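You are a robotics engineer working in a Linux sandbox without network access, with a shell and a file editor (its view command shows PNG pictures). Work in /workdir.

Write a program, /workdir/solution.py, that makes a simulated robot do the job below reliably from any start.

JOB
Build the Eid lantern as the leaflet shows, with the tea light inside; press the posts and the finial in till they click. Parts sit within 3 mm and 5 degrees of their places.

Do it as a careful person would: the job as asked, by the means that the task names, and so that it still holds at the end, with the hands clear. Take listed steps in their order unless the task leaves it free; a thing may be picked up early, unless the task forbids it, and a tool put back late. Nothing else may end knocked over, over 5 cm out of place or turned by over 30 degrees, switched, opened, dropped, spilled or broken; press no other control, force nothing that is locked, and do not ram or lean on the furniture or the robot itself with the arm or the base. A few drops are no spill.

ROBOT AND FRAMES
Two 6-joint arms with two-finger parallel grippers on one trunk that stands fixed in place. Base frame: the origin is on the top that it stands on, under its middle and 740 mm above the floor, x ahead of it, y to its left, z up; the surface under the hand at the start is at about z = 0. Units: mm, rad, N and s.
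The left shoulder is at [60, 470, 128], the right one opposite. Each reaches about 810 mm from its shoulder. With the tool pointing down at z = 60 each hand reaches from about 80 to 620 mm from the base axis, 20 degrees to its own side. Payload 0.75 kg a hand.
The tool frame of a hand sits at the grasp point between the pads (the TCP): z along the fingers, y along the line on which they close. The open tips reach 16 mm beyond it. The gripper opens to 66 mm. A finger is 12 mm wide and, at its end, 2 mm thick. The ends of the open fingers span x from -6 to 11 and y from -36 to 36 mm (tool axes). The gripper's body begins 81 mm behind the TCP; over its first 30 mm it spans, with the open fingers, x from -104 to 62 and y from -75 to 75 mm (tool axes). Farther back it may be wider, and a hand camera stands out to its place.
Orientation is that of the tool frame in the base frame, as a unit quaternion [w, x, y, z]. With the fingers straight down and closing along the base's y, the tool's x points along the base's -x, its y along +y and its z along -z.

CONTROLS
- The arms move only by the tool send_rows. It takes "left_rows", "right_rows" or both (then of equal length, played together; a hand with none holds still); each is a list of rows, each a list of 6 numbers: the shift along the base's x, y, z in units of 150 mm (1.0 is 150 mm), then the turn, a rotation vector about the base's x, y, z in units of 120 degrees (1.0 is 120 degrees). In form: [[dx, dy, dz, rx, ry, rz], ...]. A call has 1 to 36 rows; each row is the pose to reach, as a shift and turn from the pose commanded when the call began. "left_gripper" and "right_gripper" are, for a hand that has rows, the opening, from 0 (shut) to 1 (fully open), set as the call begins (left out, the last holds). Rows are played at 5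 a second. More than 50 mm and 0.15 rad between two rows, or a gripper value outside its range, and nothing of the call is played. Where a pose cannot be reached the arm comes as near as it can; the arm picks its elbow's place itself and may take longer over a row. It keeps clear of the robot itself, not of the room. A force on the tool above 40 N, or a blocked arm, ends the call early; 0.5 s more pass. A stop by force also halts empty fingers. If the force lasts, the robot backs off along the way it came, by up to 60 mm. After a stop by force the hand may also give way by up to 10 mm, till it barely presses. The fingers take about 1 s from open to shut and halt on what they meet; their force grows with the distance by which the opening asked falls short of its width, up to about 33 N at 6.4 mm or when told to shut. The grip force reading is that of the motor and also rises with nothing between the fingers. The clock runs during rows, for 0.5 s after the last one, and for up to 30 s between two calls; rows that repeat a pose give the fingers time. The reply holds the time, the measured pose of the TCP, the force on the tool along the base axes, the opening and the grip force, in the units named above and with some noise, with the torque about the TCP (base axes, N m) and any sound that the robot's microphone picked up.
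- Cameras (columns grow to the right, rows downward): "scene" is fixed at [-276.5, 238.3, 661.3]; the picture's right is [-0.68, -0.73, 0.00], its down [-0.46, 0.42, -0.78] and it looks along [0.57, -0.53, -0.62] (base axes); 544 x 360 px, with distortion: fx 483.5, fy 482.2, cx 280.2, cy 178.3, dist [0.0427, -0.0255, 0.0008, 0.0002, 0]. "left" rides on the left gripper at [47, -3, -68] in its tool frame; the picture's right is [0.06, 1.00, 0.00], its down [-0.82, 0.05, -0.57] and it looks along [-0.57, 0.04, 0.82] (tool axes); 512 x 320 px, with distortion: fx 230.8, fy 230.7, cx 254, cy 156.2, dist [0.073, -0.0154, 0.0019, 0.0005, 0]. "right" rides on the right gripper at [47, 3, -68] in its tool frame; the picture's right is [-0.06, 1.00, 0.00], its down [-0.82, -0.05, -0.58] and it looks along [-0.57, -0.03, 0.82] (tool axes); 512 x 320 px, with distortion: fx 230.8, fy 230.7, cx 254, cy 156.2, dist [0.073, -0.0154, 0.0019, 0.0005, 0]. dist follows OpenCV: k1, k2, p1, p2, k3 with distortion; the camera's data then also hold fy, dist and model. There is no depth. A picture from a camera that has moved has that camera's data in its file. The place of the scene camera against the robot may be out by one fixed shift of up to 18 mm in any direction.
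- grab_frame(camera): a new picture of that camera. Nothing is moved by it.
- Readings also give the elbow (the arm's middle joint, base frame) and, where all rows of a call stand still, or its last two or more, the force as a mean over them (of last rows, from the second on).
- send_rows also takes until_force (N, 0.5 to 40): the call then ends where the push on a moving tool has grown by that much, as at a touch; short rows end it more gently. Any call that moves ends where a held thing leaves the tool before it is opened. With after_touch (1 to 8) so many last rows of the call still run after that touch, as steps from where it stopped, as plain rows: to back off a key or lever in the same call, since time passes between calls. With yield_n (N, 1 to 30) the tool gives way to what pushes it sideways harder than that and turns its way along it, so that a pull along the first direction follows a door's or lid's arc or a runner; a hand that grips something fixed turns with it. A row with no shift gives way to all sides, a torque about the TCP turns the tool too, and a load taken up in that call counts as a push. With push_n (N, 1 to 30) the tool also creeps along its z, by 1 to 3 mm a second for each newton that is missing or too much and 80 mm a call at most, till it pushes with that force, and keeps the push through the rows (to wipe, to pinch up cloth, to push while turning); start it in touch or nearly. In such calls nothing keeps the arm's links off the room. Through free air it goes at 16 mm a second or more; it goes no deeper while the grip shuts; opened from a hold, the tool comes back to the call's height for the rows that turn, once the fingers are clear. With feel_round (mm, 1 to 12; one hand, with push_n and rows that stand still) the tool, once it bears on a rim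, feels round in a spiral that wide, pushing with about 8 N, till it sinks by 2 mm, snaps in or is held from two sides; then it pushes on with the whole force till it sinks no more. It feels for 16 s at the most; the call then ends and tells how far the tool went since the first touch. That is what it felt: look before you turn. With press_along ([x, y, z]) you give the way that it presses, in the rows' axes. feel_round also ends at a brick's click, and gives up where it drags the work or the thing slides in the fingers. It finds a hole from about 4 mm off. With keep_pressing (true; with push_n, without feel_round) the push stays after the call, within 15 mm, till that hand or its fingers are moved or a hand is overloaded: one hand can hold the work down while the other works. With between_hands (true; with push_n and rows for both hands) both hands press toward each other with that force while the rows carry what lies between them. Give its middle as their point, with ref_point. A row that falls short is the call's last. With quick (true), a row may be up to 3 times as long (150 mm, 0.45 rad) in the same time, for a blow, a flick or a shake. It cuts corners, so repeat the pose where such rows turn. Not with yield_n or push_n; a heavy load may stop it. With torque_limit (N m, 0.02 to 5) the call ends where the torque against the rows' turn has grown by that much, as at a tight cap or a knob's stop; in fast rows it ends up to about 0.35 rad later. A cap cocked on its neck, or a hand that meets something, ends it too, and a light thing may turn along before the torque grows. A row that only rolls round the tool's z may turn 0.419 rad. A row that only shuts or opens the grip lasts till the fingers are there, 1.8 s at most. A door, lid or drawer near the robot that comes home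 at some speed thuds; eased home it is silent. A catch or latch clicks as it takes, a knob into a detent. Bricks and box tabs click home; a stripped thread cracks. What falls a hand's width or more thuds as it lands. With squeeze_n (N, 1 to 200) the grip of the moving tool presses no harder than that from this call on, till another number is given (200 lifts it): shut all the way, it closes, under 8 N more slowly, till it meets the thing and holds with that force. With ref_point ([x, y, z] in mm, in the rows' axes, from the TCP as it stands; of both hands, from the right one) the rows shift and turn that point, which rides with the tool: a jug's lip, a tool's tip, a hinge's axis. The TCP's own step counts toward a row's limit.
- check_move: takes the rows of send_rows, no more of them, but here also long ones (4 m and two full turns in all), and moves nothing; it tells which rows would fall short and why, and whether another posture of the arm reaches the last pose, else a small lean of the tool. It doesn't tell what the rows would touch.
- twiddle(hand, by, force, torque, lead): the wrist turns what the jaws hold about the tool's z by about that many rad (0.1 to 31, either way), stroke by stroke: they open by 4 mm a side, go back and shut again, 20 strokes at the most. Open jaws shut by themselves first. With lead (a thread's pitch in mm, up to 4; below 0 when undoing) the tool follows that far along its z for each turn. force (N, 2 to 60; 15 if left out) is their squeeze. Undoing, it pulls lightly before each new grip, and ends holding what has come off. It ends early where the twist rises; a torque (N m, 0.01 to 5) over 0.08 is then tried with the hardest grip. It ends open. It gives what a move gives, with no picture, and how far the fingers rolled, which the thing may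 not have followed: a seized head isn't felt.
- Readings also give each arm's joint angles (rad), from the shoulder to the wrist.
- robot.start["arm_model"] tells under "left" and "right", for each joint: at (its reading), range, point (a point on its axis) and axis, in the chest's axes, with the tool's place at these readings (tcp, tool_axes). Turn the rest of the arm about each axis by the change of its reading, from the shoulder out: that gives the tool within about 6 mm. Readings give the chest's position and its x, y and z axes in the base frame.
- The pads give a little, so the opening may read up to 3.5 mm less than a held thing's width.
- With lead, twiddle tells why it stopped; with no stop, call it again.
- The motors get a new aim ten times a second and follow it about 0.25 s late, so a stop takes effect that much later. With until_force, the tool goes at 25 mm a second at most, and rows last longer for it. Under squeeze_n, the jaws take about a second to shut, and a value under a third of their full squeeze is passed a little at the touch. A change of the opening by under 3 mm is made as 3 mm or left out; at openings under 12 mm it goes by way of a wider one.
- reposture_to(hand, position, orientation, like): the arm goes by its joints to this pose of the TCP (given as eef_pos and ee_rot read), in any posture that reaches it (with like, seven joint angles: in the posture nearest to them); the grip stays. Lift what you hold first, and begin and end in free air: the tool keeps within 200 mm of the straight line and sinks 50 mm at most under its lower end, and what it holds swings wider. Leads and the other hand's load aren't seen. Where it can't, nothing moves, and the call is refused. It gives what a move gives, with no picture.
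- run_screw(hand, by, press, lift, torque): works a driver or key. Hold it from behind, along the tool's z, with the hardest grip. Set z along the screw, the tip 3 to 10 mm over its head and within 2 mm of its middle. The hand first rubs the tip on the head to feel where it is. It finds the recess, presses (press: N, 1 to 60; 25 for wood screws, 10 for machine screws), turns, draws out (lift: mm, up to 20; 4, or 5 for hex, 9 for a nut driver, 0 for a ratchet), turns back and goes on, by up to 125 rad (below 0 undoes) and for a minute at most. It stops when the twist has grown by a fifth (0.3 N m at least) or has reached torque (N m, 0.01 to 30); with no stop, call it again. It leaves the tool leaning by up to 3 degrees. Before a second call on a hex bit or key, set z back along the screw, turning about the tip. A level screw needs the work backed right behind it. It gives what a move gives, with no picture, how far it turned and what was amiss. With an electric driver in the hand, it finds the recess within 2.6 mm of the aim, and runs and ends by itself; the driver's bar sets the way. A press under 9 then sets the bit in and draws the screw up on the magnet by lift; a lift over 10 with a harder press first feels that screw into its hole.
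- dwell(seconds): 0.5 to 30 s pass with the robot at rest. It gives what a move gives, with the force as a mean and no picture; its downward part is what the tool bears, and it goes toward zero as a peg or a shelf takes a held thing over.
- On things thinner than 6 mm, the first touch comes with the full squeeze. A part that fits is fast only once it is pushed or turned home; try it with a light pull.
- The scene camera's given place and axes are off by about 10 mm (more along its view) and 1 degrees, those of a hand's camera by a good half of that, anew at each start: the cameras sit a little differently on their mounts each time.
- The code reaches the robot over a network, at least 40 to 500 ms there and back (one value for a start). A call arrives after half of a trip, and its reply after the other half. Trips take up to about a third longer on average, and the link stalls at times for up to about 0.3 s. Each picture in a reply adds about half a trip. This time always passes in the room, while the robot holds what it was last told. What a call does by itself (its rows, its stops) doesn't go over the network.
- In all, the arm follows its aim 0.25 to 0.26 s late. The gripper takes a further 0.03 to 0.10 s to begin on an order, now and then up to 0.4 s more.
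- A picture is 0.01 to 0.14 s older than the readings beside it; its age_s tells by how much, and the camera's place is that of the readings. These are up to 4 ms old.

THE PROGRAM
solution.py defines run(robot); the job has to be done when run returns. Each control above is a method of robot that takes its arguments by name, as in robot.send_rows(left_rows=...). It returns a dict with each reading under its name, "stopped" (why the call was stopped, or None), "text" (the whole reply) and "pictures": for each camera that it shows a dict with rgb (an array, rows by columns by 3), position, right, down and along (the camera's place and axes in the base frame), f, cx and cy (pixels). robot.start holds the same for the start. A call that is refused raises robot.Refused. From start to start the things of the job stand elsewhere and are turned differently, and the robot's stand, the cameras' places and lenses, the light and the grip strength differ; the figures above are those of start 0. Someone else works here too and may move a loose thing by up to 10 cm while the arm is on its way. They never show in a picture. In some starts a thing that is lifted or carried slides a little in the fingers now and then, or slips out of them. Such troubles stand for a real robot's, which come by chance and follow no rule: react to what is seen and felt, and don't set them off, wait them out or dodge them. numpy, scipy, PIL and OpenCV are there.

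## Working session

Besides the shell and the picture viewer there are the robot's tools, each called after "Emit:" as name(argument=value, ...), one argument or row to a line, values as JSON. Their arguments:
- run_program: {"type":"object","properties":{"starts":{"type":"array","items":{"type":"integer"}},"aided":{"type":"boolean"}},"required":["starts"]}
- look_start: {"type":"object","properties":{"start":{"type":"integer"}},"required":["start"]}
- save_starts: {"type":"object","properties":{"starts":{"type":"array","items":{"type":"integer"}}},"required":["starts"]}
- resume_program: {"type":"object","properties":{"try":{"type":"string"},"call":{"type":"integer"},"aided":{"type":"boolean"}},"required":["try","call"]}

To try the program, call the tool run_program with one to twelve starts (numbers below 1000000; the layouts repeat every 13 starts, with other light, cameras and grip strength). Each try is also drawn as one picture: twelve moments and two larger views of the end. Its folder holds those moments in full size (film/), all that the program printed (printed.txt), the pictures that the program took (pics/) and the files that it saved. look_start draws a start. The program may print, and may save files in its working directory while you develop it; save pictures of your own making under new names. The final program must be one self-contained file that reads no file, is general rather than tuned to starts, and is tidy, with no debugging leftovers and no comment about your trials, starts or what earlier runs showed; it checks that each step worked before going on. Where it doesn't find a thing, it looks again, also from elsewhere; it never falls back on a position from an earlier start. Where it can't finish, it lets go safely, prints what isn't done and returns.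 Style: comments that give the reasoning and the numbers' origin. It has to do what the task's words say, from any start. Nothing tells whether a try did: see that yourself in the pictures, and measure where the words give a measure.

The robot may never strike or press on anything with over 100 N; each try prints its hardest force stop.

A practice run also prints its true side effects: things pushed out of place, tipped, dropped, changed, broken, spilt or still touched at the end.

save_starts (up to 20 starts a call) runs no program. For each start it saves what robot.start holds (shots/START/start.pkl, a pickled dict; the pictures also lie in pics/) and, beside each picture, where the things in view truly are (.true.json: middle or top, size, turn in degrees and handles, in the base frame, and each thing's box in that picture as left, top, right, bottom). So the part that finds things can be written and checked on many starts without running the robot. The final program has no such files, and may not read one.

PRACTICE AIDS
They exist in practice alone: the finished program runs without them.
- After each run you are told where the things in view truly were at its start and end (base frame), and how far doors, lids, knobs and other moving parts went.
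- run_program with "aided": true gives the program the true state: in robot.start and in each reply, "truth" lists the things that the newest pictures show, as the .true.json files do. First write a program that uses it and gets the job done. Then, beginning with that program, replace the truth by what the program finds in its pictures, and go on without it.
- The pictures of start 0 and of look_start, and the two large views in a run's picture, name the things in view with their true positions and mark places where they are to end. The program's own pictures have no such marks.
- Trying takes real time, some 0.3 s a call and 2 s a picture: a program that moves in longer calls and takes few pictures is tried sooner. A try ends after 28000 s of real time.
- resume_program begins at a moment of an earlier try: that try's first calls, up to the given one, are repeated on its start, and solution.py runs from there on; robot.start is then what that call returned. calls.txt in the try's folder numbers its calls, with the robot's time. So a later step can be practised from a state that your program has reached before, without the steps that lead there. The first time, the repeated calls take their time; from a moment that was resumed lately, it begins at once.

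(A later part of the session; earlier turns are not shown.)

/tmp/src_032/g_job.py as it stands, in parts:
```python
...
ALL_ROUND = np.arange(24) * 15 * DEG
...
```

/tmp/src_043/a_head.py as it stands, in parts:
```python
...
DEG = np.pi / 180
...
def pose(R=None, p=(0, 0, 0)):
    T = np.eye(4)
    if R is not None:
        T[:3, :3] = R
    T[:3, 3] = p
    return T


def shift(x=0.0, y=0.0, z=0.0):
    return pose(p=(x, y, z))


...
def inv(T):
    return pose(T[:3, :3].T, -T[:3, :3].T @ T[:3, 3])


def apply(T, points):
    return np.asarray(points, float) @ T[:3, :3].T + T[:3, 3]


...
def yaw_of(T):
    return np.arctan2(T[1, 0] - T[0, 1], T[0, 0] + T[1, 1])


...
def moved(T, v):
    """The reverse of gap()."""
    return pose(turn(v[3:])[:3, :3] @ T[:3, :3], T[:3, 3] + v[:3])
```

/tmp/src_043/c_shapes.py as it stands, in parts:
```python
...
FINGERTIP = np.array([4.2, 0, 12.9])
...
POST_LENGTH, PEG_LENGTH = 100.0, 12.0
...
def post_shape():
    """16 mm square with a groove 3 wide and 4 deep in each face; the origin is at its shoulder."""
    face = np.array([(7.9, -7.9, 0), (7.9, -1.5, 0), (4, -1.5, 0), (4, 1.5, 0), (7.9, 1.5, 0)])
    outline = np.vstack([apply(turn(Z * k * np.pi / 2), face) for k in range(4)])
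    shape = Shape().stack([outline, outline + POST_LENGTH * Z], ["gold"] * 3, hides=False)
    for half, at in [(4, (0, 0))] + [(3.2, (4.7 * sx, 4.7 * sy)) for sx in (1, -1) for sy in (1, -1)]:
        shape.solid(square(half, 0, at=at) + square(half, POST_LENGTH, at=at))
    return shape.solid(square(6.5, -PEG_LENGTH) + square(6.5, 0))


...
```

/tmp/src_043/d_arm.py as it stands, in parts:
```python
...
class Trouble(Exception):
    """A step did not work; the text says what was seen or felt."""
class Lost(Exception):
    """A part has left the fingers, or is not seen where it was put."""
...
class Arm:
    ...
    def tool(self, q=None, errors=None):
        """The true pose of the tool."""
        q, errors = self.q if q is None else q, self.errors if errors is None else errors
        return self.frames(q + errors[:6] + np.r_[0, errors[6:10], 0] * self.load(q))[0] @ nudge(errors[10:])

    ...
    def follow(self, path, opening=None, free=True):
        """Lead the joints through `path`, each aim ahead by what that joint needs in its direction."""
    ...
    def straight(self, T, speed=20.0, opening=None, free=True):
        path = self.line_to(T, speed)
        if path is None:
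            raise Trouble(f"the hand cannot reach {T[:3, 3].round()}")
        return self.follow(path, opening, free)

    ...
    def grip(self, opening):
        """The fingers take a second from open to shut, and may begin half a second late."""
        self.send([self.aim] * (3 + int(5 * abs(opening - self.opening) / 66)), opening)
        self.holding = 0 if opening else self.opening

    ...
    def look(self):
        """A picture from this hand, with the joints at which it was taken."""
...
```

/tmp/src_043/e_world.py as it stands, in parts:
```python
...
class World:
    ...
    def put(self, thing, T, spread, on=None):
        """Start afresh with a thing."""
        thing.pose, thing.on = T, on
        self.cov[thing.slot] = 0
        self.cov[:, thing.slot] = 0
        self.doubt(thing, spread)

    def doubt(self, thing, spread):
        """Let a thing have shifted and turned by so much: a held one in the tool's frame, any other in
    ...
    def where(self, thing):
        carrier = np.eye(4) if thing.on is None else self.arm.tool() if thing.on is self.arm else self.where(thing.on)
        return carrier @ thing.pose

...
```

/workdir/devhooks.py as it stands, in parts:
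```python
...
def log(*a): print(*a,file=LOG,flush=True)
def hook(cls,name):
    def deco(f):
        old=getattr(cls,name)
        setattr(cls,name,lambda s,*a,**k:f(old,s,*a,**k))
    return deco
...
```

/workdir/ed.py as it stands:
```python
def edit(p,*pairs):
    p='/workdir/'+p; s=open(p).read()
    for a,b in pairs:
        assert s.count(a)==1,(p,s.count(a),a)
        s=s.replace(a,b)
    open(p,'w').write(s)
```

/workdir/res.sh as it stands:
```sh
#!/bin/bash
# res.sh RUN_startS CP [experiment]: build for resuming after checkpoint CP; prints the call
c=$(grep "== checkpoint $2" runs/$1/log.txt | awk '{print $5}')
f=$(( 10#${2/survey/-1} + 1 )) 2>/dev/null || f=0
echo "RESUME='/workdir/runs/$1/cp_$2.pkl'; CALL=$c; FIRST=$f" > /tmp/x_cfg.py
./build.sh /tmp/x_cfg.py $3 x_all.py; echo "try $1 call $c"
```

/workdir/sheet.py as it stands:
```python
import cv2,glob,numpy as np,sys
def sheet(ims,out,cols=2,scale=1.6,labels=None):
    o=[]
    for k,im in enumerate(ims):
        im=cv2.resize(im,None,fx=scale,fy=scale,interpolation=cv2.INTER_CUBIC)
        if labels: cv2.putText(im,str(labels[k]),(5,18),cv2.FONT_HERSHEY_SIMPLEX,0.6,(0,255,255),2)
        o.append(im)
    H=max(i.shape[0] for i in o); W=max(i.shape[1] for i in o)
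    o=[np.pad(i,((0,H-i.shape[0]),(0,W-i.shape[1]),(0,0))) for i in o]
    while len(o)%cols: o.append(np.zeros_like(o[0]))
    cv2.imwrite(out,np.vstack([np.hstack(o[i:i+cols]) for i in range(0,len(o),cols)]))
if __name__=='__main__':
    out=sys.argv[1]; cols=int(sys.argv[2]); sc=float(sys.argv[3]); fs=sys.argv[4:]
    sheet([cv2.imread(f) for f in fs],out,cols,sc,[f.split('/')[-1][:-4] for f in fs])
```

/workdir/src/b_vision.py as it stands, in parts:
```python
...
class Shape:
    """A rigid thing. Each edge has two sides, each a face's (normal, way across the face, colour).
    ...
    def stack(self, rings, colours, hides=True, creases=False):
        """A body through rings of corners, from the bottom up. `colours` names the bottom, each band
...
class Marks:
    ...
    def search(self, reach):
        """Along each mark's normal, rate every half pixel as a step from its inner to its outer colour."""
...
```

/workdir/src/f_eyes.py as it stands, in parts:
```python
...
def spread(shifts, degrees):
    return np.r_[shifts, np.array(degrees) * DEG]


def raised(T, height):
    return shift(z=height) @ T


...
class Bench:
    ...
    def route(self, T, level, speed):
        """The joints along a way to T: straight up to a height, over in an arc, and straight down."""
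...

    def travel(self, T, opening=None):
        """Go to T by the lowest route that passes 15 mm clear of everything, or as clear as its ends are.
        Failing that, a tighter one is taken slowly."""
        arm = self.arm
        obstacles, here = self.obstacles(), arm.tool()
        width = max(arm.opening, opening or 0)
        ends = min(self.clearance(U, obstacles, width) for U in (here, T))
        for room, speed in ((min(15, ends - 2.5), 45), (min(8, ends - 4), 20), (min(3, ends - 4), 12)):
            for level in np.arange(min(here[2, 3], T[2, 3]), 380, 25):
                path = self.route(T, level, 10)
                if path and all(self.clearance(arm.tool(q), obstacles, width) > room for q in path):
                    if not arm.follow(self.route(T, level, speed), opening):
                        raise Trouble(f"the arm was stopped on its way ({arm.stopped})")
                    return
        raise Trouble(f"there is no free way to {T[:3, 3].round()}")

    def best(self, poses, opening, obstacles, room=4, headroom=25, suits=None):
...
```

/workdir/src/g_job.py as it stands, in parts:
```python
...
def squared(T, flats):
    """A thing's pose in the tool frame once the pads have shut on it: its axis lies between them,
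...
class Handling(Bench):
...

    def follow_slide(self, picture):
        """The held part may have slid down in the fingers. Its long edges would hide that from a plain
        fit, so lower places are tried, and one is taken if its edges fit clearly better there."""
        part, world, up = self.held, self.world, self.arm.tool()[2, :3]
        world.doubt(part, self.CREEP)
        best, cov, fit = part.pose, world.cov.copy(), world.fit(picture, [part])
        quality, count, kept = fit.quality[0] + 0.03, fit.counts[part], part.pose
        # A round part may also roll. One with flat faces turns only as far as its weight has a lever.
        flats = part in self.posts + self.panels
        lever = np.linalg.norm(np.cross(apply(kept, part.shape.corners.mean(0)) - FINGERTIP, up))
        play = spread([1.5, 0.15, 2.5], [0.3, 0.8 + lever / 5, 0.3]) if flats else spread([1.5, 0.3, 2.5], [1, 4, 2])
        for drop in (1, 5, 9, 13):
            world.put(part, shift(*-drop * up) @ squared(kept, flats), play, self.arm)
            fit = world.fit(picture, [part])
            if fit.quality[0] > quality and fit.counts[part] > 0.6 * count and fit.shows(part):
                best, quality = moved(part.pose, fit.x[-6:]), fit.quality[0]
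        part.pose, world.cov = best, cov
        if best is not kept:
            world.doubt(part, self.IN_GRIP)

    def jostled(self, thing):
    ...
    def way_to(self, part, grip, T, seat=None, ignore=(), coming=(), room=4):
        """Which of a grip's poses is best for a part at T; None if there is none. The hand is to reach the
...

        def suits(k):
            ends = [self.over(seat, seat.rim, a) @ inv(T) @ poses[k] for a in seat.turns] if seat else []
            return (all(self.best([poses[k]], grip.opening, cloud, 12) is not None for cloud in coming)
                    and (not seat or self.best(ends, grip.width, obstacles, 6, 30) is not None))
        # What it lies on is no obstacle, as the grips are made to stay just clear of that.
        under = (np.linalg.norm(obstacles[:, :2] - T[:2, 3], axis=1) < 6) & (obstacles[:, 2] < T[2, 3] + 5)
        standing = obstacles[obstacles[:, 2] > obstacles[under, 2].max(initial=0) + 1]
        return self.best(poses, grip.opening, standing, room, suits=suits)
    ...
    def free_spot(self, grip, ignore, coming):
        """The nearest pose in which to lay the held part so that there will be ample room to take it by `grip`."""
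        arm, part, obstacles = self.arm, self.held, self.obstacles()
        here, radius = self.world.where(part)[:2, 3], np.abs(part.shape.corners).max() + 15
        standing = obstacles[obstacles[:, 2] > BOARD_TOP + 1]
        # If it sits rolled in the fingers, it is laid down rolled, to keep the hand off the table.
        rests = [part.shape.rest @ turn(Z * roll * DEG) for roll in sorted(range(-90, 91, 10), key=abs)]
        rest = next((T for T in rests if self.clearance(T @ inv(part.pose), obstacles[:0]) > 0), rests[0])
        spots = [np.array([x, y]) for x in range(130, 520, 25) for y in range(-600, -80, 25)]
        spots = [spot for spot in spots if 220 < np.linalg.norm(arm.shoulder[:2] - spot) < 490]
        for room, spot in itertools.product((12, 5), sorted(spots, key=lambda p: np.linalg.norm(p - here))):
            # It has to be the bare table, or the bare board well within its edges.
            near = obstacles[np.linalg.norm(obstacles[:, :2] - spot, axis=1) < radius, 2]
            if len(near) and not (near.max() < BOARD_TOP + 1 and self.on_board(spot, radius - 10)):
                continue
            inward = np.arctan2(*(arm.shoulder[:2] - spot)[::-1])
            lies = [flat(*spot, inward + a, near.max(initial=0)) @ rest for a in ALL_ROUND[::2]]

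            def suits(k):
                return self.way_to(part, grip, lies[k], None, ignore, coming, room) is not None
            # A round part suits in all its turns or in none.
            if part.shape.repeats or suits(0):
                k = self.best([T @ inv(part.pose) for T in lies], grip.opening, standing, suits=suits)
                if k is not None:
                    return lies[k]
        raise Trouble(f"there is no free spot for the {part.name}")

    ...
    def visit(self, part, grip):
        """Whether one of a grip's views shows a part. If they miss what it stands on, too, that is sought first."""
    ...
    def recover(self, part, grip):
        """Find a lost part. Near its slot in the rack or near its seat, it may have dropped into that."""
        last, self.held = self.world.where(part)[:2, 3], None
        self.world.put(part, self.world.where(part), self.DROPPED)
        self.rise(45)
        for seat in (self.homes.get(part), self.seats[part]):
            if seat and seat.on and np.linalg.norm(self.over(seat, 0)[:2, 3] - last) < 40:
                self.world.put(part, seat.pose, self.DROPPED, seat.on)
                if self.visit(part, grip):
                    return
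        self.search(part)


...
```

```bash
cd /workdir && grep -l "stops so far" runs/04[14]*/log.txt; grep TRUTH runs/043*/log.txt | cut -c1-260; cat > /tmp/e2.py <<'E'
from ed import edit
edit('src/g_job.py',
('''    def follow_slide(self, picture):
        """The held part may have slid down in the fingers. Its long edges would hide that from a plain
        fit, so lower places are tried, and one is taken if its edges fit clearly better there."""
        part, world, up = self.held, self.world, self.arm.tool()[2, :3]
        world.doubt(part, self.CREEP)
        best, cov, fit = part.pose, world.cov.copy(), world.fit(picture, [part])
        quality, count, kept = fit.quality[0] + 0.03, fit.counts[part], part.pose
        # A round part may also roll. One with flat faces turns only as far as its weight has a lever.
        flats = part in self.posts + self.panels
        lever = np.linalg.norm(np.cross(apply(kept, part.shape.corners.mean(0)) - FINGERTIP, up))
        play = spread([1.5, 0.15, 2.5], [0.3, 0.8 + lever / 5, 0.3]) if flats else spread([1.5, 0.3, 2.5], [1, 4, 2])
        for drop in (1, 5, 9, 13):
            world.put(part, shift(*-drop * up) @ squared(kept, flats), play, self.arm)
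            fit = world.fit(picture, [part])
            if fit.quality[0] > quality and fit.counts[part] > 0.6 * count and fit.shows(part):
                best, quality = moved(part.pose, fit.x[-6:]), fit.quality[0]
        part.pose, world.cov = best, cov
        if best is not kept:
            world.doubt(part, self.IN_GRIP)
''','''    def reconsider(self, picture, part, poses, play):
        """A part's long edges can hide from a plain fit that it has shifted along them. So other poses are
        tried, each give or take `play`, and one is taken if it fits clearly better. Returns whether one is."""
        world, kept = self.world, part.pose
        best, cov, fit = kept, world.cov.copy(), world.fit(picture, [part])
        quality, count = fit.quality[0] + 0.03, fit.counts[part]
        for T in poses:
            world.put(part, T, play, part.on)
            fit = world.fit(picture, [part])
            if fit.quality[0] > quality and fit.counts[part] > 0.6 * count and fit.shows(part):
                best, quality = moved(T, fit.x[len(self.arm.errors):][:6]), fit.quality[0]
        part.pose, world.cov = best, cov
        return best is not kept

    def follow_slide(self, picture):
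        """The held part may have slid down in the fingers."""
        part, up = self.held, self.arm.tool()[2, :3]
        self.world.doubt(part, self.CREEP)
        # A round part may also roll. One with flat faces turns only as far as its weight has a lever.
        flats = part in self.posts + self.panels
        lever = np.linalg.norm(np.cross(apply(part.pose, part.shape.corners.mean(0)) - FINGERTIP, up))
        play = spread([1.5, 0.15, 2.5], [0.3, 0.8 + lever / 5, 0.3]) if flats else spread([1.5, 0.3, 2.5], [1, 4, 2])
        lower = [shift(*-drop * up) @ squared(part.pose, flats) for drop in (1, 5, 9, 13)]
        if self.reconsider(picture, part, lower, play):
            self.world.doubt(part, self.IN_GRIP)
'''),
('''        """Find a lost part. Near its slot in the rack or near its seat, it may have dropped into that."""
''','''        """Find a lost part. Near its slot in the rack or near its seat, it may have dropped into that;
        a post may also have landed beside the hole, standing on its peg."""
'''),
('''                if self.visit(part, grip):
                    return
        self.search(part)
''','''                seen = self.visit(part, grip)
                if part in self.posts:
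                    beside = [seat.pose @ shift(x, y, PEG_LENGTH) for x in (-9, 0, 9) for y in (-9, 0, 9)]
                    if self.reconsider(self.arm.look(), part, beside, spread([4, 4, 1], [0.5, 0.5, 12])):
                        self.world.put(part, part.pose, self.DROPPED, seat.on)
                        seen = self.visit(part, grip)
                if seen:
                    return
        self.search(part)
'''))
E
PYTHONPATH=. python3 /tmp/e2.py; cat > x_pdrop2.py <<'E'
OFFS=[(6,3,15),(-4,7,10),(0,0,20),(0,-7,20)]
@hook(Handling,'pick')
def _(old,s,part,*a,**k):
    old(s,part,*a,**k)
    if part in s.posts and OFFS[s.posts.index(part)]:
        i=s.posts.index(part); off,OFFS[i]=OFFS[i],None
        s.arm.straight(shift(*off)@s.arm.tool()); s.arm.grip(36); log('   !! DROP',off); raise Lost('the part has left the fingers')
@hook(Handling,'recover')
def _(old,s,part,*a):
    try: old(s,part,*a)
    finally: log('   !! recovered',None if part.pose is None else (apply(s.world.where(part),(0,0,44)),yaw_of(s.world.where(part))/DEG,part.pose[:3,3]),'true',[(t['centre'],t['yaw'],t['tilt']) for t in s.robot.truth if 'post' in t['name']])
def prelude(J): J.to_do=list(J.posts)
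E
./res.sh 044_start47 01 x_pdrop2.py
```

```text
runs/044_start43/log.txt
TRUTH 0 [([126.0, 19.0, 65.0], -85.0, 0), ([131.0, -37.0, 65.0], -85.0, 0), ([181.0, 23.0, 65.0], -85.0, 0), ([190.0, -30.0, 77.0], -88.0, 1)]
TRUTH 1 [([126.0, 19.0, 65.0], -85.0, 0), ([131.0, -37.0, 65.0], -85.0, 0), ([176.0, 31.0, 77.0], -88.0, 0), ([191.0, -29.0, 77.0], -88.0, 0)]
TRUTH 2 [([126.0, 19.0, 65.0], -86.0, 0), ([140.0, -41.0, 77.0], -83.0, 0), ([176.0, 32.0, 77.0], -88.0, 0), ([191.0, -29.0, 77.0], -88.0, 0)]
TRUTH 3 [([123.0, 76.0, 20.0], 94.0, 103), ([140.0, -41.0, 77.0], -83.0, 0), ([176.0, 32.0, 77.0], -88.0, 0), ([191.0, -29.0, 77.0], -88.0, 0)]
2114 solution.py
try 044_start47 call 52
```

Emit:
resume_program(
  try="044_start47",
  call=52,
  aided=true,
)

```text
start 47: the program ran to its end; ended at 353 s after 188 calls; force stops 0; side effects: none; picture: runs/047_start47/film.png
truly, at the start (base frame, mm): lantern base middle [281.0, -224.0, 11.0], turned -102.0 degrees; green lantern panel middle [381.0, -55.0, 57.0], turned -106.0 degrees; purple lantern panel middle [348.0, -45.0, 57.0], turned -106.0 degrees; purple lantern panel middle [283.0, -26.0, 57.0], turned -106.0 degrees; green lantern panel middle [316.0, -35.0, 57.0], turned -106.0 degrees; battery tea light middle [397.0, -202.0, 18.0], turned -54.0 degrees; lantern roof middle [386.0, -456.0, 37.0], turned 0.0 degrees; lantern post middle [190.0, 31.0, 65.0], turned -106.0 degrees; lantern post middle [174.0, -23.0, 65.0], turned -106.0 degrees; lantern post middle [242.0, 16.0, 65.0], turned -106.0 degrees; lantern post middle [226.0, -38.0, 65.0], turned -106.0 degrees; crescent finial middle [459.0, -276.0, 9.0], turned 101.0 degrees; lantern parts board middle [295.0,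 -395.0, 10.0], turned -96.0 degrees; green t-shirt middle [304.0, 208.0, 23.0], its own corners (two of the hem, then the upper outer ends) [[215.0, 188.0, 2.0], [285.0, 129.0, 15.0], [359.0, 120.0, 11.0], [269.0, 309.0, 1.0]], the middle of its top edge [411.0, 175.0, 14.0], 24% lying open; lantern leaflet middle [605.0, -221.0, 133.0], turned -90.0 degrees
truly, at the end (base frame, mm): lantern base middle [277.0, -228.0, 11.0], turned -102.0 degrees; green lantern panel middle [379.0, -54.0, 56.0], turned -106.0 degrees; purple lantern panel middle [347.0, -45.0, 56.0], turned -106.0 degrees; purple lantern panel middle [282.0, -25.0, 57.0], turned -106.0 degrees; green lantern panel middle [315.0, -35.0, 57.0], turned -106.0 degrees; battery tea light middle [454.0, -198.0, 18.0], turned 10.0 degrees; lantern roof middle [386.0, -456.0, 37.0], turned 0.0 degrees; lantern post middle [209.0, 88.0, 25.0], turned 73.0 degrees; lantern post middle [245.0, -178.0, 62.0], turned -102.0 degrees; lantern post middle [309.0, -278.0, 62.0], turned -102.0 degrees; lantern post middle [327.0, -196.0, 62.0], turned -102.0 degrees; lantern parts rack middle [273.0, -23.0, 11.0], turned -106.0 degrees; green t-shirt middle [304.0, 208.0, 23.0], its own corners (two of the hem, then the upper outer ends) [[215.0, 190.0, 2.0], [284.0, 129.0, 15.0], [359.0, 120.0, 11.0], [269.0, 309.0, 1.0]], the middle of its top edge [411.0, 175.0, 14.0], 23% lying open
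FAILED Trouble('the hand finds no way to take the post')
```

```bash
cd /workdir && grep -A8 "!! DROP" runs/047_start47/log.txt | cut -c1-230 | grep -v travel; tail -12 runs/047_start47/log.txt | cut -c1-200
```

```text
   !! DROP (6, 3, 15)
 65  109.6 rise     tool [236.8 -32.4 187.7] F [-0.5  0.  -1.8] o36.4  
 67   look rack 0.94/258 post 0.70/117 post 0.97/120 post 0.97/132 post 0.89/9 purple 1.00/28 green  0.97/39 purple 1.00/48 green  0.74/31 s4.0   -> tool [230.5 -35.8 152.6]
 70   look rack 0.95/237 post 0.97/95 post 0.99/85 post 0.97/125 post 0.97/30 purple 0.94/33 green  1.00/38 purple 0.96/48 green  0.81/48 s2.6   -> tool [237.2 -34.2 165.9]
   !! recovered (array([235.5 , -37.71,  78.93]), np.float64(-106.88250542155548), array([ 24.54, -34.29,  34.93])) true [([190.0, 31.0, 65.0], -106.0, 0), ([174.0, -23.0, 65.0], -106.0, 0), ([242.0, 15.0, 65.0], -106.0, 0), ([233
 72   look rack 0.94/226 post 0.99/94 post 1.00/52 post 0.96/109 post 0.97/39 purple 1.00/34 green  1.00/36 purple 1.00/45 green  0.89/57 s1.5   -> tool [238.2 -34.3 182.1]
--
   !! DROP (-4, 7, 10)
111  174.9 rise     tool [240.4  25.8 186.9] F [-2.2 -5.1 -2.1] o36.4  
113   look rack 0.95/149 post 0.95/132 purple 1.00/50 green  0.98/53 purple 1.00/43 green  1.00/3 s5.8 MISSING ['post']  -> tool [247.5  17.3 153.6]
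113   look rack 0.97/147 post 0.95/132 purple 1.00/50 green  1.00/53 purple 1.00/44 green  1.00/3 s1.5 MISSING ['post']  -> tool [247.5  17.3 153.5]
115   look rack 0.95/133 post 0.70/81 post 0.94/94 purple 1.00/38 green  1.00/41 purple 1.00/41 green  1.00/37 s5.7   -> tool [248.9  18.1 193.5]
118   look rack 1.00/136 post 1.00/110 post 0.97/116 purple 0.98/46 green  1.00/48 purple 1.00/42 green  1.00/4 s2.5   -> tool [242.6  24.3 164.4]
--
   !! DROP (0, 0, 20)
160  246.0 rise     tool [176.9 -19.5 194.7] F [-0.5 -0.4 -0.8] o36.4  
162   look rack 0.97/296 post 0.97/97 post 0.98/120 purple 1.00/46 green  1.00/45 purple 1.00/16 s2.9   -> tool [177.6 -19.8 153.7]
   !! recovered (array([175.9 , -23.4 ,  65.11]), np.float64(-106.41734496769541), array([ 28.  , -95.43,  21.15])) true [([189.0, 31.0, 65.0], -107.0, 0), ([173.0, -22.0, 65.0], -106.0, 0), ([309.0, -277.0, 62.0], -102.0, 0), ([3
165   look rack 0.98/300 post 0.98/85 post 0.99/112 purple 1.00/44 green  1.00/54 purple 0.96/27 green  0.60/5 s1.5   -> tool [176.8 -19.5 168.1]
166  253.1 straight tool [177.6 -18.8 130.8] F [0.1 0.9 1.2] o36.4  
167   look rack 0.97/291 post 0.92/114 post 0.95/125 purple 1.00/50 green  1.00/23 purple 1.00/7 s1.9   -> tool [177.5 -18.8 130.6]
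--
   !! DROP (0, -7, 20)
204  305.4 rise     tool [192.   30.7 196.9] F [-2.3 -5.2 -2.3] o36.4  
206   look rack 1.00/195 purple 0.98/58 green  1.00/22 s3.2 MISSING ['post']  -> tool [194.8  33.5 154.3]
206   look rack 1.00/195 purple 0.98/58 green  1.00/22 s0.7 MISSING ['post']  -> tool [194.9  33.5 154.3]
208   look rack 1.00/173 purple 1.00/44 green  1.00/44 purple 1.00/20 s1.7 MISSING ['post']  -> tool [195.1  34.7 193.2]
208   look rack 1.00/174 purple 1.00/44 green  1.00/44 purple 1.00/20 s0.5 MISSING ['post']  -> tool [195.1  34.7 193.2]
                                     ~^^^^^^^^^^^^^^
  File "solution.py", line 2075, in _
    old(s,part,*a,**k)
    ~~~^^^^^^^^^^^^^^^
  File "solution.py", line 1565, in pick
    self.take(part, grip, seat, ignore)
    ~~~~~~~~~^^^^^^^^^^^^^^^^^^^^^^^^^^
  File "solution.py", line 1535, in take
    raise Trouble(f"the hand finds no way to take the {part.name}")
<run_path>.Trouble: the hand finds no way to take the post

240  353.3 rise     tool [214.4  84.2 231.8] F [1.3 4.7 1.8] o36.4  
```

```bash
cd /workdir && awk '$1>=208 || /!!/ && NR>200' runs/047_start47/log.txt | cut -c1-330 | grep -v "travel\|File" | head -30; python3 sheet.py tmp/s.png 3 0.5 runs/047_start47/fit_21[0-9].jpg runs/047_start47/fit_22[0-2].jpg
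```

```text
== checkpoint 02 call 97 t 154.6
== checkpoint 03 call 148 t 228.4
== checkpoint 04 call 192 t 288.1
208   look rack 1.00/173 purple 1.00/44 green  1.00/44 purple 1.00/20 s1.7 MISSING ['post']  -> tool [195.1  34.7 193.2]
208   look rack 1.00/174 purple 1.00/44 green  1.00/44 purple 1.00/20 s0.5 MISSING ['post']  -> tool [195.1  34.7 193.2]
210   look rack 0.99/193 purple 0.98/58 green  1.00/23 s1.3 MISSING ['post']  -> tool [194.7  33.6 154.9]
210   look rack 0.99/194 purple 1.00/58 green  1.00/23 s0.6 MISSING ['post']  -> tool [194.7  33.5 154.9]
212   look rack 1.00/172 purple 1.00/44 green  1.00/44 purple 1.00/20 s1.3 MISSING ['post']  -> tool [194.4  34.5 194.7]
212   look rack 1.00/171 purple 1.00/44 green  1.00/44 purple 1.00/20 s0.4 MISSING ['post']  -> tool [194.4  34.5 194.7]
215   look rack 0.99/185 post 0.56/130 purple 1.00/49 green  1.00/16 s3.3   -> tool [201.2  55.6 165.5]
217   look rack 0.99/145 post 0.61/127 purple 1.00/38 green  1.00/18 s2.2   -> tool [205.4  62.3 181. ]
218  324.3 straight tool [207.1  64.5 136.6] F [ 0.3 -0.7  1.8] o36.4  
219   look rack 0.99/185 purple 1.00/30 s2.8 MISSING ['post']  -> tool [206.9  64.1 135.2]
219   look rack 0.99/189 purple 1.00/29 s0.7 MISSING ['post']  -> tool [206.9  64.1 135.3]
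220  327.3 rise     tool [207.2  62.9 189.2] F [ 0.  -2.3 -1.4] o36.4  
222   look rack 1.00/162 post 0.66/188 purple 1.00/44 green  1.00/3 s5.0   -> tool [205.   66.1 162.7]
225   look rack 0.98/57 post 0.56/161 purple 1.00/17 green  1.00/2 s1.2   -> tool [211.5  76.  174.8]
226  334.5 straight tool [212.7  76.5 135. ] F [-0.3 -1.3  1.3] o36.4  
227   look rack 1.00/144 purple 1.00/13 s2.5 MISSING ['post']  -> tool [213.1  77.  135.1]
227   look rack 1.00/144 purple 1.00/13 s0.7 MISSING ['post']  -> tool [213.1  77.  135. ]
228  337.7 rise     tool [213.7  76.6 178.3] F [2.  5.9 0.3] o36.4  
230   look rack 1.00/117 post 0.63/196 purple 1.00/31 s2.6   -> tool [212.3  77.4 156.7]
233   look rack 1.00/44 post 0.53/161 purple 1.00/10 s1.6   -> tool [215.9  81.2 167.1]
234  344.8 straight tool [215.8  83.9 122.7] F [0.7 3.  0.3] o36.4  
235   look rack 0.98/108 purple 1.00/9 s1.5 MISSING ['post']  -> tool [215.7  84.4 122.8]
235   look rack 1.00/108 purple 1.00/9 s0.7 MISSING ['post']  -> tool [215.7  84.4 122.8]
   !! Lost the post is not where it was
236  347.8 rise     tool [215.4  85.2 166.5] F [1.9 6.8 1.7] o36.4  
238   look rack 1.00/74 post 0.63/189 purple 1.00/3 s4.8   -> tool [214.8  84.5 151.4]
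   !! recovered (array([206.27,  71.45,  50.41]), np.float64(-110.59203932356117), array([-48.98, -97.7 ,  12.  ])) true [([209.0, 88.0, 25.0], 73.0, 95), ([245.0, -178.0, 62.0], -102.0, 0), ([309.0, -278.0, 62.0], -102.0, 0), ([327.0, -196.0, 62.0], -102.0, 0)]
```

View /workdir/tmp/s.png

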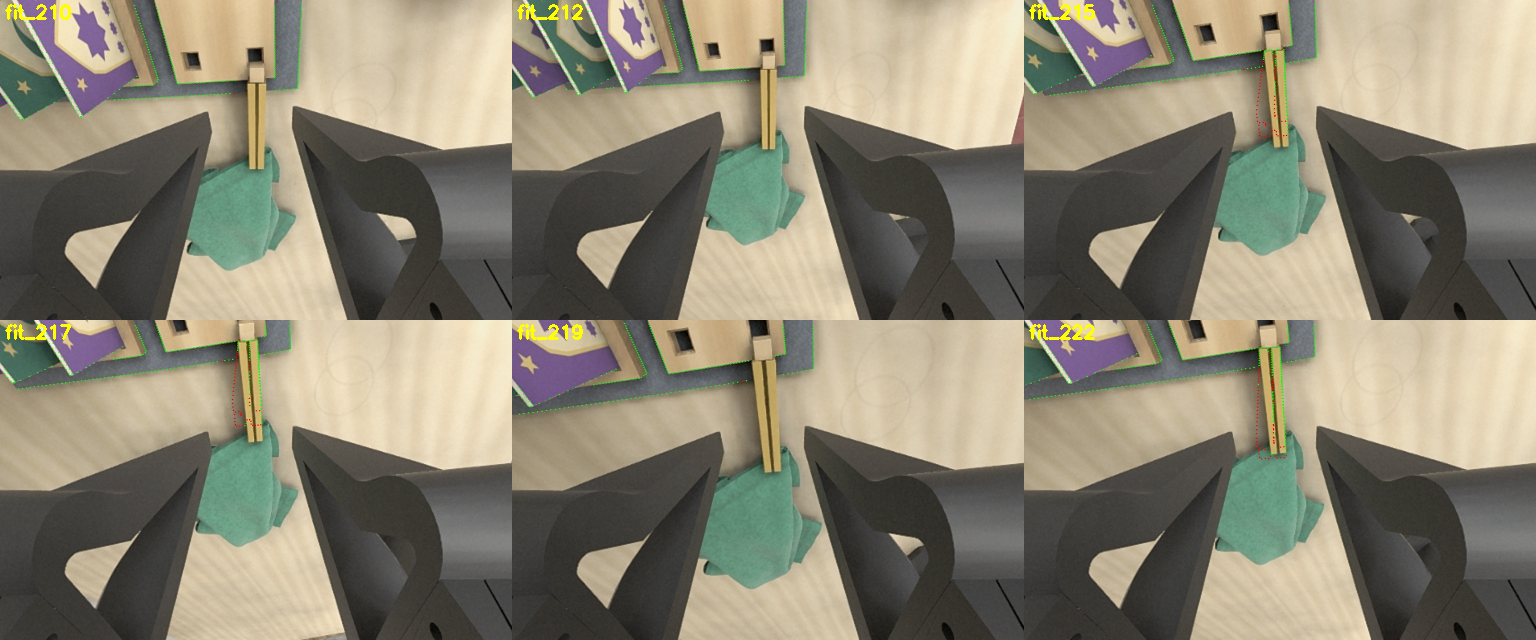

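```bash
cd /workdir && python3 - <<'E'
import glob,re,numpy as np,collections
S=collections.defaultdict(list)
for f in glob.glob('runs/04[14]_start*/log.txt'):
    cp='survey'
    for l in open(f):
        if l.startswith('== checkpoint'): cp=l.split()[2]
        if ' look ' in l:
            k='posts' if cp in('01','02','03','04') else 'tea/panels' if cp in ('05','06','07','08','09') else 'roof+' if cp in ('10','11') else 'pre'
            S[k]+=[float(a) for a,b in re.findall(r'post (\d\.\d\d)/(\d+)',l) if int(b)>=12]
for k,v in S.items():
    v=np.array(v); print(k,len(v),[int((v<t).sum()) for t in (.55,.6,.65,.7,.75,.8)])
E
```

```text
pre 0 [0, 0, 0, 0, 0, 0]
posts 952 [1, 1, 1, 2, 2, 10]
tea/panels 1512 [2, 5, 16, 40, 81, 134]
roof+ 112 [0, 0, 0, 1, 1, 2]
```

```bash
cd /workdir && cat > /tmp/e3.py <<'E'
from ed import edit
edit('src/c_shapes.py',('shape = Shape().stack([outline, outline','shape = Shape(0.65).stack([outline, outline'))
E
PYTHONPATH=. python3 /tmp/e3.py; cat > /tmp/x_w.py <<'E'
def prelude(J): J.fixtures=np.vstack([J.fixtures,[(x, -697.5, z) for x in range(0, 700, 25) for z in range(0, 500, 25)]])
E
./res.sh 044_start43 11 /tmp/x_w.py
```

```text
2103 solution.py
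try 044_start43 call 361
```

Emit:
resume_program(
  try="044_start43",
  call=361,
  aided=true,
)

```text
start 43: the program ran to its end; ended at 613 s after 84 calls; force stops 0; side effects: none; picture: runs/048_start43/film.png
truly, at the start (base frame, mm): lantern base middle [281.0, -191.0, 11.0], turned 177.0 degrees; green lantern panel middle [462.0, -46.0, 57.0], turned -96.0 degrees; purple lantern panel middle [428.0, -43.0, 57.0], turned -96.0 degrees; purple lantern panel middle [360.0, -36.0, 57.0], turned -96.0 degrees; green lantern panel middle [394.0, -40.0, 57.0], turned -96.0 degrees; battery tea light middle [349.0, -537.0, 18.0], turned -109.0 degrees; lantern roof middle [376.0, -325.0, 39.0], turned -88.0 degrees; lantern post middle [258.0, 2.0, 65.0], turned -96.0 degrees; lantern post middle [252.0, -54.0, 65.0], turned -96.0 degrees; lantern post middle [312.0, -4.0, 65.0], turned -96.0 degrees; lantern post middle [307.0, -59.0, 65.0], turned -96.0 degrees; crescent finial middle [203.0, -482.0, 9.0], turned 40.0 degrees; green t-shirt middle [304.0, 208.0, 23.0], its own corners (two of the hem, then the upper outer ends) [[215.0, 188.0, 2.0], [285.0, 129.0, 15.0], [359.0, 120.0, 11.0], [269.0, 309.0, 1.0]], the middle of its top edge [411.0, 175.0, 14.0], 24% lying open; lantern parts board middle [325.0, -405.0, 10.0], turned -90.0 degrees; lantern leaflet middle [612.0, -211.0, 133.0], turned -92.0 degrees; lantern parts rack middle [349.0, -35.0, 11.0], turned -96.0 degrees
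truly, at the end (base frame, mm): lantern base middle [272.0, -205.0, 11.0], turned 179.0 degrees; purple lantern panel middle [273.0, -163.0, 67.0], turned 179.0 degrees; green lantern panel middle [230.0, -204.0, 67.0], turned -91.0 degrees; lantern roof middle [271.0, -205.0, 142.0], turned -91.0 degrees; lantern post middle [229.0, -246.0, 62.0], turned -91.0 degrees; lantern post middle [231.0, -162.0, 62.0], turned -92.0 degrees; lantern post middle [315.0, -164.0, 62.0], turned -91.0 degrees; crescent finial middle [271.0, -205.0, 186.0], turned -92.0 degrees; green t-shirt middle [304.0, 208.0, 23.0], its own corners (two of the hem, then the upper outer ends) [[215.0, 188.0, 2.0], [285.0, 129.0, 15.0], [359.0, 120.0, 11.0], [269.0, 309.0, 1.0]], the middle of its top edge [411.0, 175.0, 14.0], 24% lying open; lantern parts rack middle [349.0, -36.0, 11.0], turned -95.0 degrees; lantern parts board middle [325.0, -406.0, 10.0], turned -90.0 degrees
built
```

```bash
cd /workdir && grep -v " inch " runs/048_start43/log.txt | cut -c1-150 | head -50
```

```text
362  491.6 travel   tool [ 255.5 -582.3   75.4] F [ 2.2 -1.6 -0.2] o27.0  
363   look finial 0.81/107 s1.2   -> tool [ 255.5 -582.6   75.6]
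364  493.6 straight tool [ 255.2 -582.9   33.4] F [1.  0.3 1.3] o27.0  
365   look finial 0.74/140 s2.3   -> tool [ 255.  -583.1   33.4]
366  494.8 straight tool [ 254.6 -582.9   20.9] F [ 0.  -1.   1.3] o27.0  
369  498.4 grip     tool [ 254.7 -582.7   13.1] F [-0.2 -0.5  2.5] o16.2  
370  500.2 straight held [  -3.85 -367.55   29.01] [ 92.76 -11.16  17.09] F [-1.  -0.1 -1.9] o16.2  
   !! Trouble there is no free way to [ 261. -595.   40.]
371  507.4 travel   held [  -3.08 -366.34   32.1 ] [ 93.09 -11.55  16.84] F [-1.2 -0.2 -1.6] o16.2  
372   !! SLIDE finial [ 0.33  0.06 -0.5   1.22  1.45 -1.01]
372   look finial 0.76/143 s0.6  grip [ 0.07  0.02 -0.08  0.3   0.11 -0.  ] -> held [  -3.34 -366.54   32.89] [ 91.58 -11.76  18.97]
373  508.9 straight held [  -1.51 -367.88   15.39] [ 92.71 -11.55  17.41] F [-1.6  1.4 -0.3] o16.2  
378  514.0 relax    held [  -2.11 -367.95    8.4 ] [ 92.46 -12.06  17.82] F [0.7 1.  4.1] o16.2  
379  515.3 grip     held [  -2.32 -368.19    8.5 ] [ 92.64 -12.15  17.99] F [-0.   0.5  0.3] o27.3  
380  517.1 rise     tool [ 254.6 -583.    58.4] F [-0.1  0.8 -1.9] o27.3  
381  518.2 travel   tool [ 254.7 -583.1   74. ] F [-0.1  0.2 -1.5] o27.3  
382   look finial 0.80/108 s1.4   -> tool [ 254.5 -582.7   73.9]
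383  520.2 straight tool [ 253.9 -583.8   32.6] F [ 0.2 -0.1  0.7] o27.3  
384   look finial 0.80/138 s2.0   -> tool [ 253.6 -583.6   32.6]
385  521.3 straight tool [ 253.6 -583.2   18.8] F [ 0.5 -0.6 -0.1] o27.3  
388  525.2 grip     tool [ 254.  -582.5   12.4] F [-3.3 -0.5  7.9] o16.5  
389  527.0 straight held [  -5.44 -367.68   28.86] [94.4  -9.13 14.06] F [-0.6 -0.1 -2.6] o16.5  
390  534.8 travel   held [  -3.36 -367.31   34.88] [89.05 27.11 26.54] F [ 1.9 -1.5 -1.1] o16.5  
391   look finial 0.73/150 s4.0  grip [-0.25 -0.01  0.23  0.29 -1.56 -1.3 ] -> held [  -4.22 -367.45   34.49] [90.82 28.21 27.  ]
392  536.4 straight held [  -3.15 -367.27   17.61] [89.2  27.12 26.25] F [1.4 0.9 1.2] o16.5  
397  541.5 relax    held [  -2.41 -367.73    9.4 ] [88.94 26.81 26.11] F [-1.   0.5  2.6] o16.5  
398  542.9 grip     held [  -1.59 -369.77   10.87] [88.72 26.69 25.49] F [ 0.7 -1.6  2.4] o27.0  
399  544.6 rise     tool [ 260.  -573.2   61.6] F [-0.6 -0.1 -2.2] o27.3  
400  547.1 travel   tool [ 264.4 -568.3   75.4] F [-1.5 -1.  -0.1] o27.3  
401   look finial 0.84/67 s1.3   -> tool [ 264.3 -567.9   75.9]
402  549.0 straight tool [ 264.8 -570.5   31. ] F [0.3 0.1 1.6] o27.3  
403   look finial 0.67/126 s3.0   -> tool [ 263.7 -571.    30.9]
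404  550.1 straight tool [ 265.4 -570.3   19.2] F [1.  0.4 1. ] o27.3  
408  554.2 relax    tool [ 266.2 -570.3   14.9] F [0.  0.1 5.3] o27.3  
409  556.0 grip     tool [ 265.8 -569.7   14.7] F [0.3 1.2 4. ] o16.5  
410  557.8 straight held [  -3.23 -367.26   26.14] [89.39 23.45 31.47] F [-1.  -0.2 -1.8] o16.5  
411  566.8 travel   held [  1.8   -0.59 203.11] [  0.03   0.07 -14.35] F [ 0.6 -0.3  1.5] o16.5  
412   look roof 0.97/147 finial 0.70/116 s1.8  grip [ 1.02 -0.06 -1.41  0.16  0.42  0.5 ] -> held [  3.64  -0.38 204.9 ] [ -0.59  -0.14 -14.66]
413  568.9 straight held [  0.71  -0.14 189.64] [ -0.51  -0.07 -14.49] F [1.1 0.9 0.7] o16.5  
414   look roof 0.94/181 finial 0.70/116 s1.2  grip [ 0.24 -0.   -0.29  0.14  0.21  0.  ] -> held [  0.48  -0.35 189.81] [ -0.71  -0.02 -14.31]
422  577.7 push     held [  0.94   0.02 173.83] [ -0.41  -0.13 -14.1 ] F [0.4 0.1 5.5] o16.5  
423   look roof 0.98/255 finial 0.65/122 s1.4  grip [ 0.7   0.03 -0.78  0.44  0.57 -0.12] -> held [  0.9    0.18 174.59] [ -0.95   0.02 -13.76]
424  579.6 relax    held [  1.25   0.37 174.98] [ -1.02  -0.   -13.69] F [1.  1.2 3.6] o16.5  
425  581.4 grip     held [  1.57   0.8  174.03] [ -0.75   0.25 -13.69] F [0.8 0.5 0.6] o36.3  
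426  583.2 rise     tool [ 279.5 -210.9  226.3] F [-0.7 -0.5 -1.2] o36.3  
427  587.9 travel   tool [ 175.8 -200.9  252.7] F [1.  2.6 0.7] o36.3  
428   look base 1.00/4 post 1.00/9 post 1.00/4 green  0.12/8 roof 0.96/334 finial 0.56/84 s1.8   -> tool [ 175.3 -200.6  253.2]
429  590.3 travel   tool [ 272.6 -204.7  266.8] F [-1.9 -1.5 -1.7] o28.5  
430   look roof 0.99/323 finial 0.69/68 s0.9   -> tool [ 272.5 -204.8  266.9]
431  592.4 straight tool [ 272.4 -204.7  226.7] F [1.1 2.2 0.9] o28.5  
```

```bash
cd /workdir && cat > /tmp/e4.py <<'E'
from ed import edit
edit('src/f_eyes.py',
('''    def travel(self, T, opening=None):
        """Go to T by the lowest route that passes 15 mm clear of everything, or as clear as its ends are.
        Failing that, a tighter one is taken slowly."""
        arm = self.arm
''','''    def free_route(self, T, opening=None):
        """The lowest route to T that passes 15 mm clear of everything, or as clear as its ends are.
        Failing that, a tighter and slower one, or None."""
        arm = self.arm
'''),
('''                    if not arm.follow(self.route(T, level, speed), opening):
                        raise Trouble(f"the arm was stopped on its way ({arm.stopped})")
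                    return
        raise Trouble(f"there is no free way to {T[:3, 3].round()}")
''','''                    return self.route(T, level, speed)
        return None

    def travel(self, T, opening=None):
        path = self.free_route(T, opening)
        if path is None:
            raise Trouble(f"there is no free way to {T[:3, 3].round()}")
        if not self.arm.follow(path, opening):
            raise Trouble(f"the arm was stopped on its way ({self.arm.stopped})")
'''))
edit('src/g_job.py',
('''            def suits(k):
                return self.way_to(part, grip, lies[k], None, ignore, coming, room) is not None
            # A round part suits in all its turns or in none.
            if part.shape.repeats or suits(0):
                k = self.best([T @ inv(part.pose) for T in lies], grip.opening, standing, suits=suits)
                if k is not None:
''','''            hands = [T @ inv(part.pose) for T in lies]

            def roomy(k):
                return self.way_to(part, grip, lies[k], None, ignore, coming, room) is not None
            # A round part has room in all its turns or in none.
            if part.shape.repeats or roomy(0):
                k = self.best(hands, grip.opening, standing,
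                              suits=lambda k: roomy(k) and self.free_route(raised(hands[k], 25)))
                if k is not None:
'''),
('''for a in ALL_ROUND[::2]]

            hands =''','''for a in ALL_ROUND[::2]]
            hands ='''))
E
PYTHONPATH=. python3 /tmp/e4.py; sed -n '/def free_spot/,/no free spot/p' src/g_job.py; ./build.sh x_all.py
```

```text
    def free_spot(self, grip, ignore, coming):
        """The nearest pose in which to lay the held part so that there will be ample room to take it by `grip`."""
        arm, part, obstacles = self.arm, self.held, self.obstacles()
        here, radius = self.world.where(part)[:2, 3], np.abs(part.shape.corners).max() + 15
        standing = obstacles[obstacles[:, 2] > BOARD_TOP + 1]
        # If it sits rolled in the fingers, it is laid down rolled, to keep the hand off the table.
        rests = [part.shape.rest @ turn(Z * roll * DEG) for roll in sorted(range(-90, 91, 10), key=abs)]
        rest = next((T for T in rests if self.clearance(T @ inv(part.pose), obstacles[:0]) > 0), rests[0])
        spots = [np.array([x, y]) for x in range(130, 520, 25) for y in range(-600, -80, 25)]
        spots = [spot for spot in spots if 220 < np.linalg.norm(arm.shoulder[:2] - spot) < 490]
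        for room, spot in itertools.product((12, 5), sorted(spots, key=lambda p: np.linalg.norm(p - here))):
            # It has to be the bare table, or the bare board well within its edges.
            near = obstacles[np.linalg.norm(obstacles[:, :2] - spot, axis=1) < radius, 2]
            if len(near) and not (near.max() < BOARD_TOP + 1 and self.on_board(spot, radius - 10)):
                continue
            inward = np.arctan2(*(arm.shoulder[:2] - spot)[::-1])
            lies = [flat(*spot, inward + a, near.max(initial=0)) @ rest for a in ALL_ROUND[::2]]
            hands = [T @ inv(part.pose) for T in lies]

            def roomy(k):
                return self.way_to(part, grip, lies[k], None, ignore, coming, room) is not None
            # A round part has room in all its turns or in none.
            if part.shape.repeats or roomy(0):
                k = self.best(hands, grip.opening, standing,
                              suits=lambda k: roomy(k) and self.free_route(raised(hands[k], 25)))
                if k is not None:
                    return lies[k]
        raise Trouble(f"there is no free spot for the {part.name}")
2108 solution.py
```

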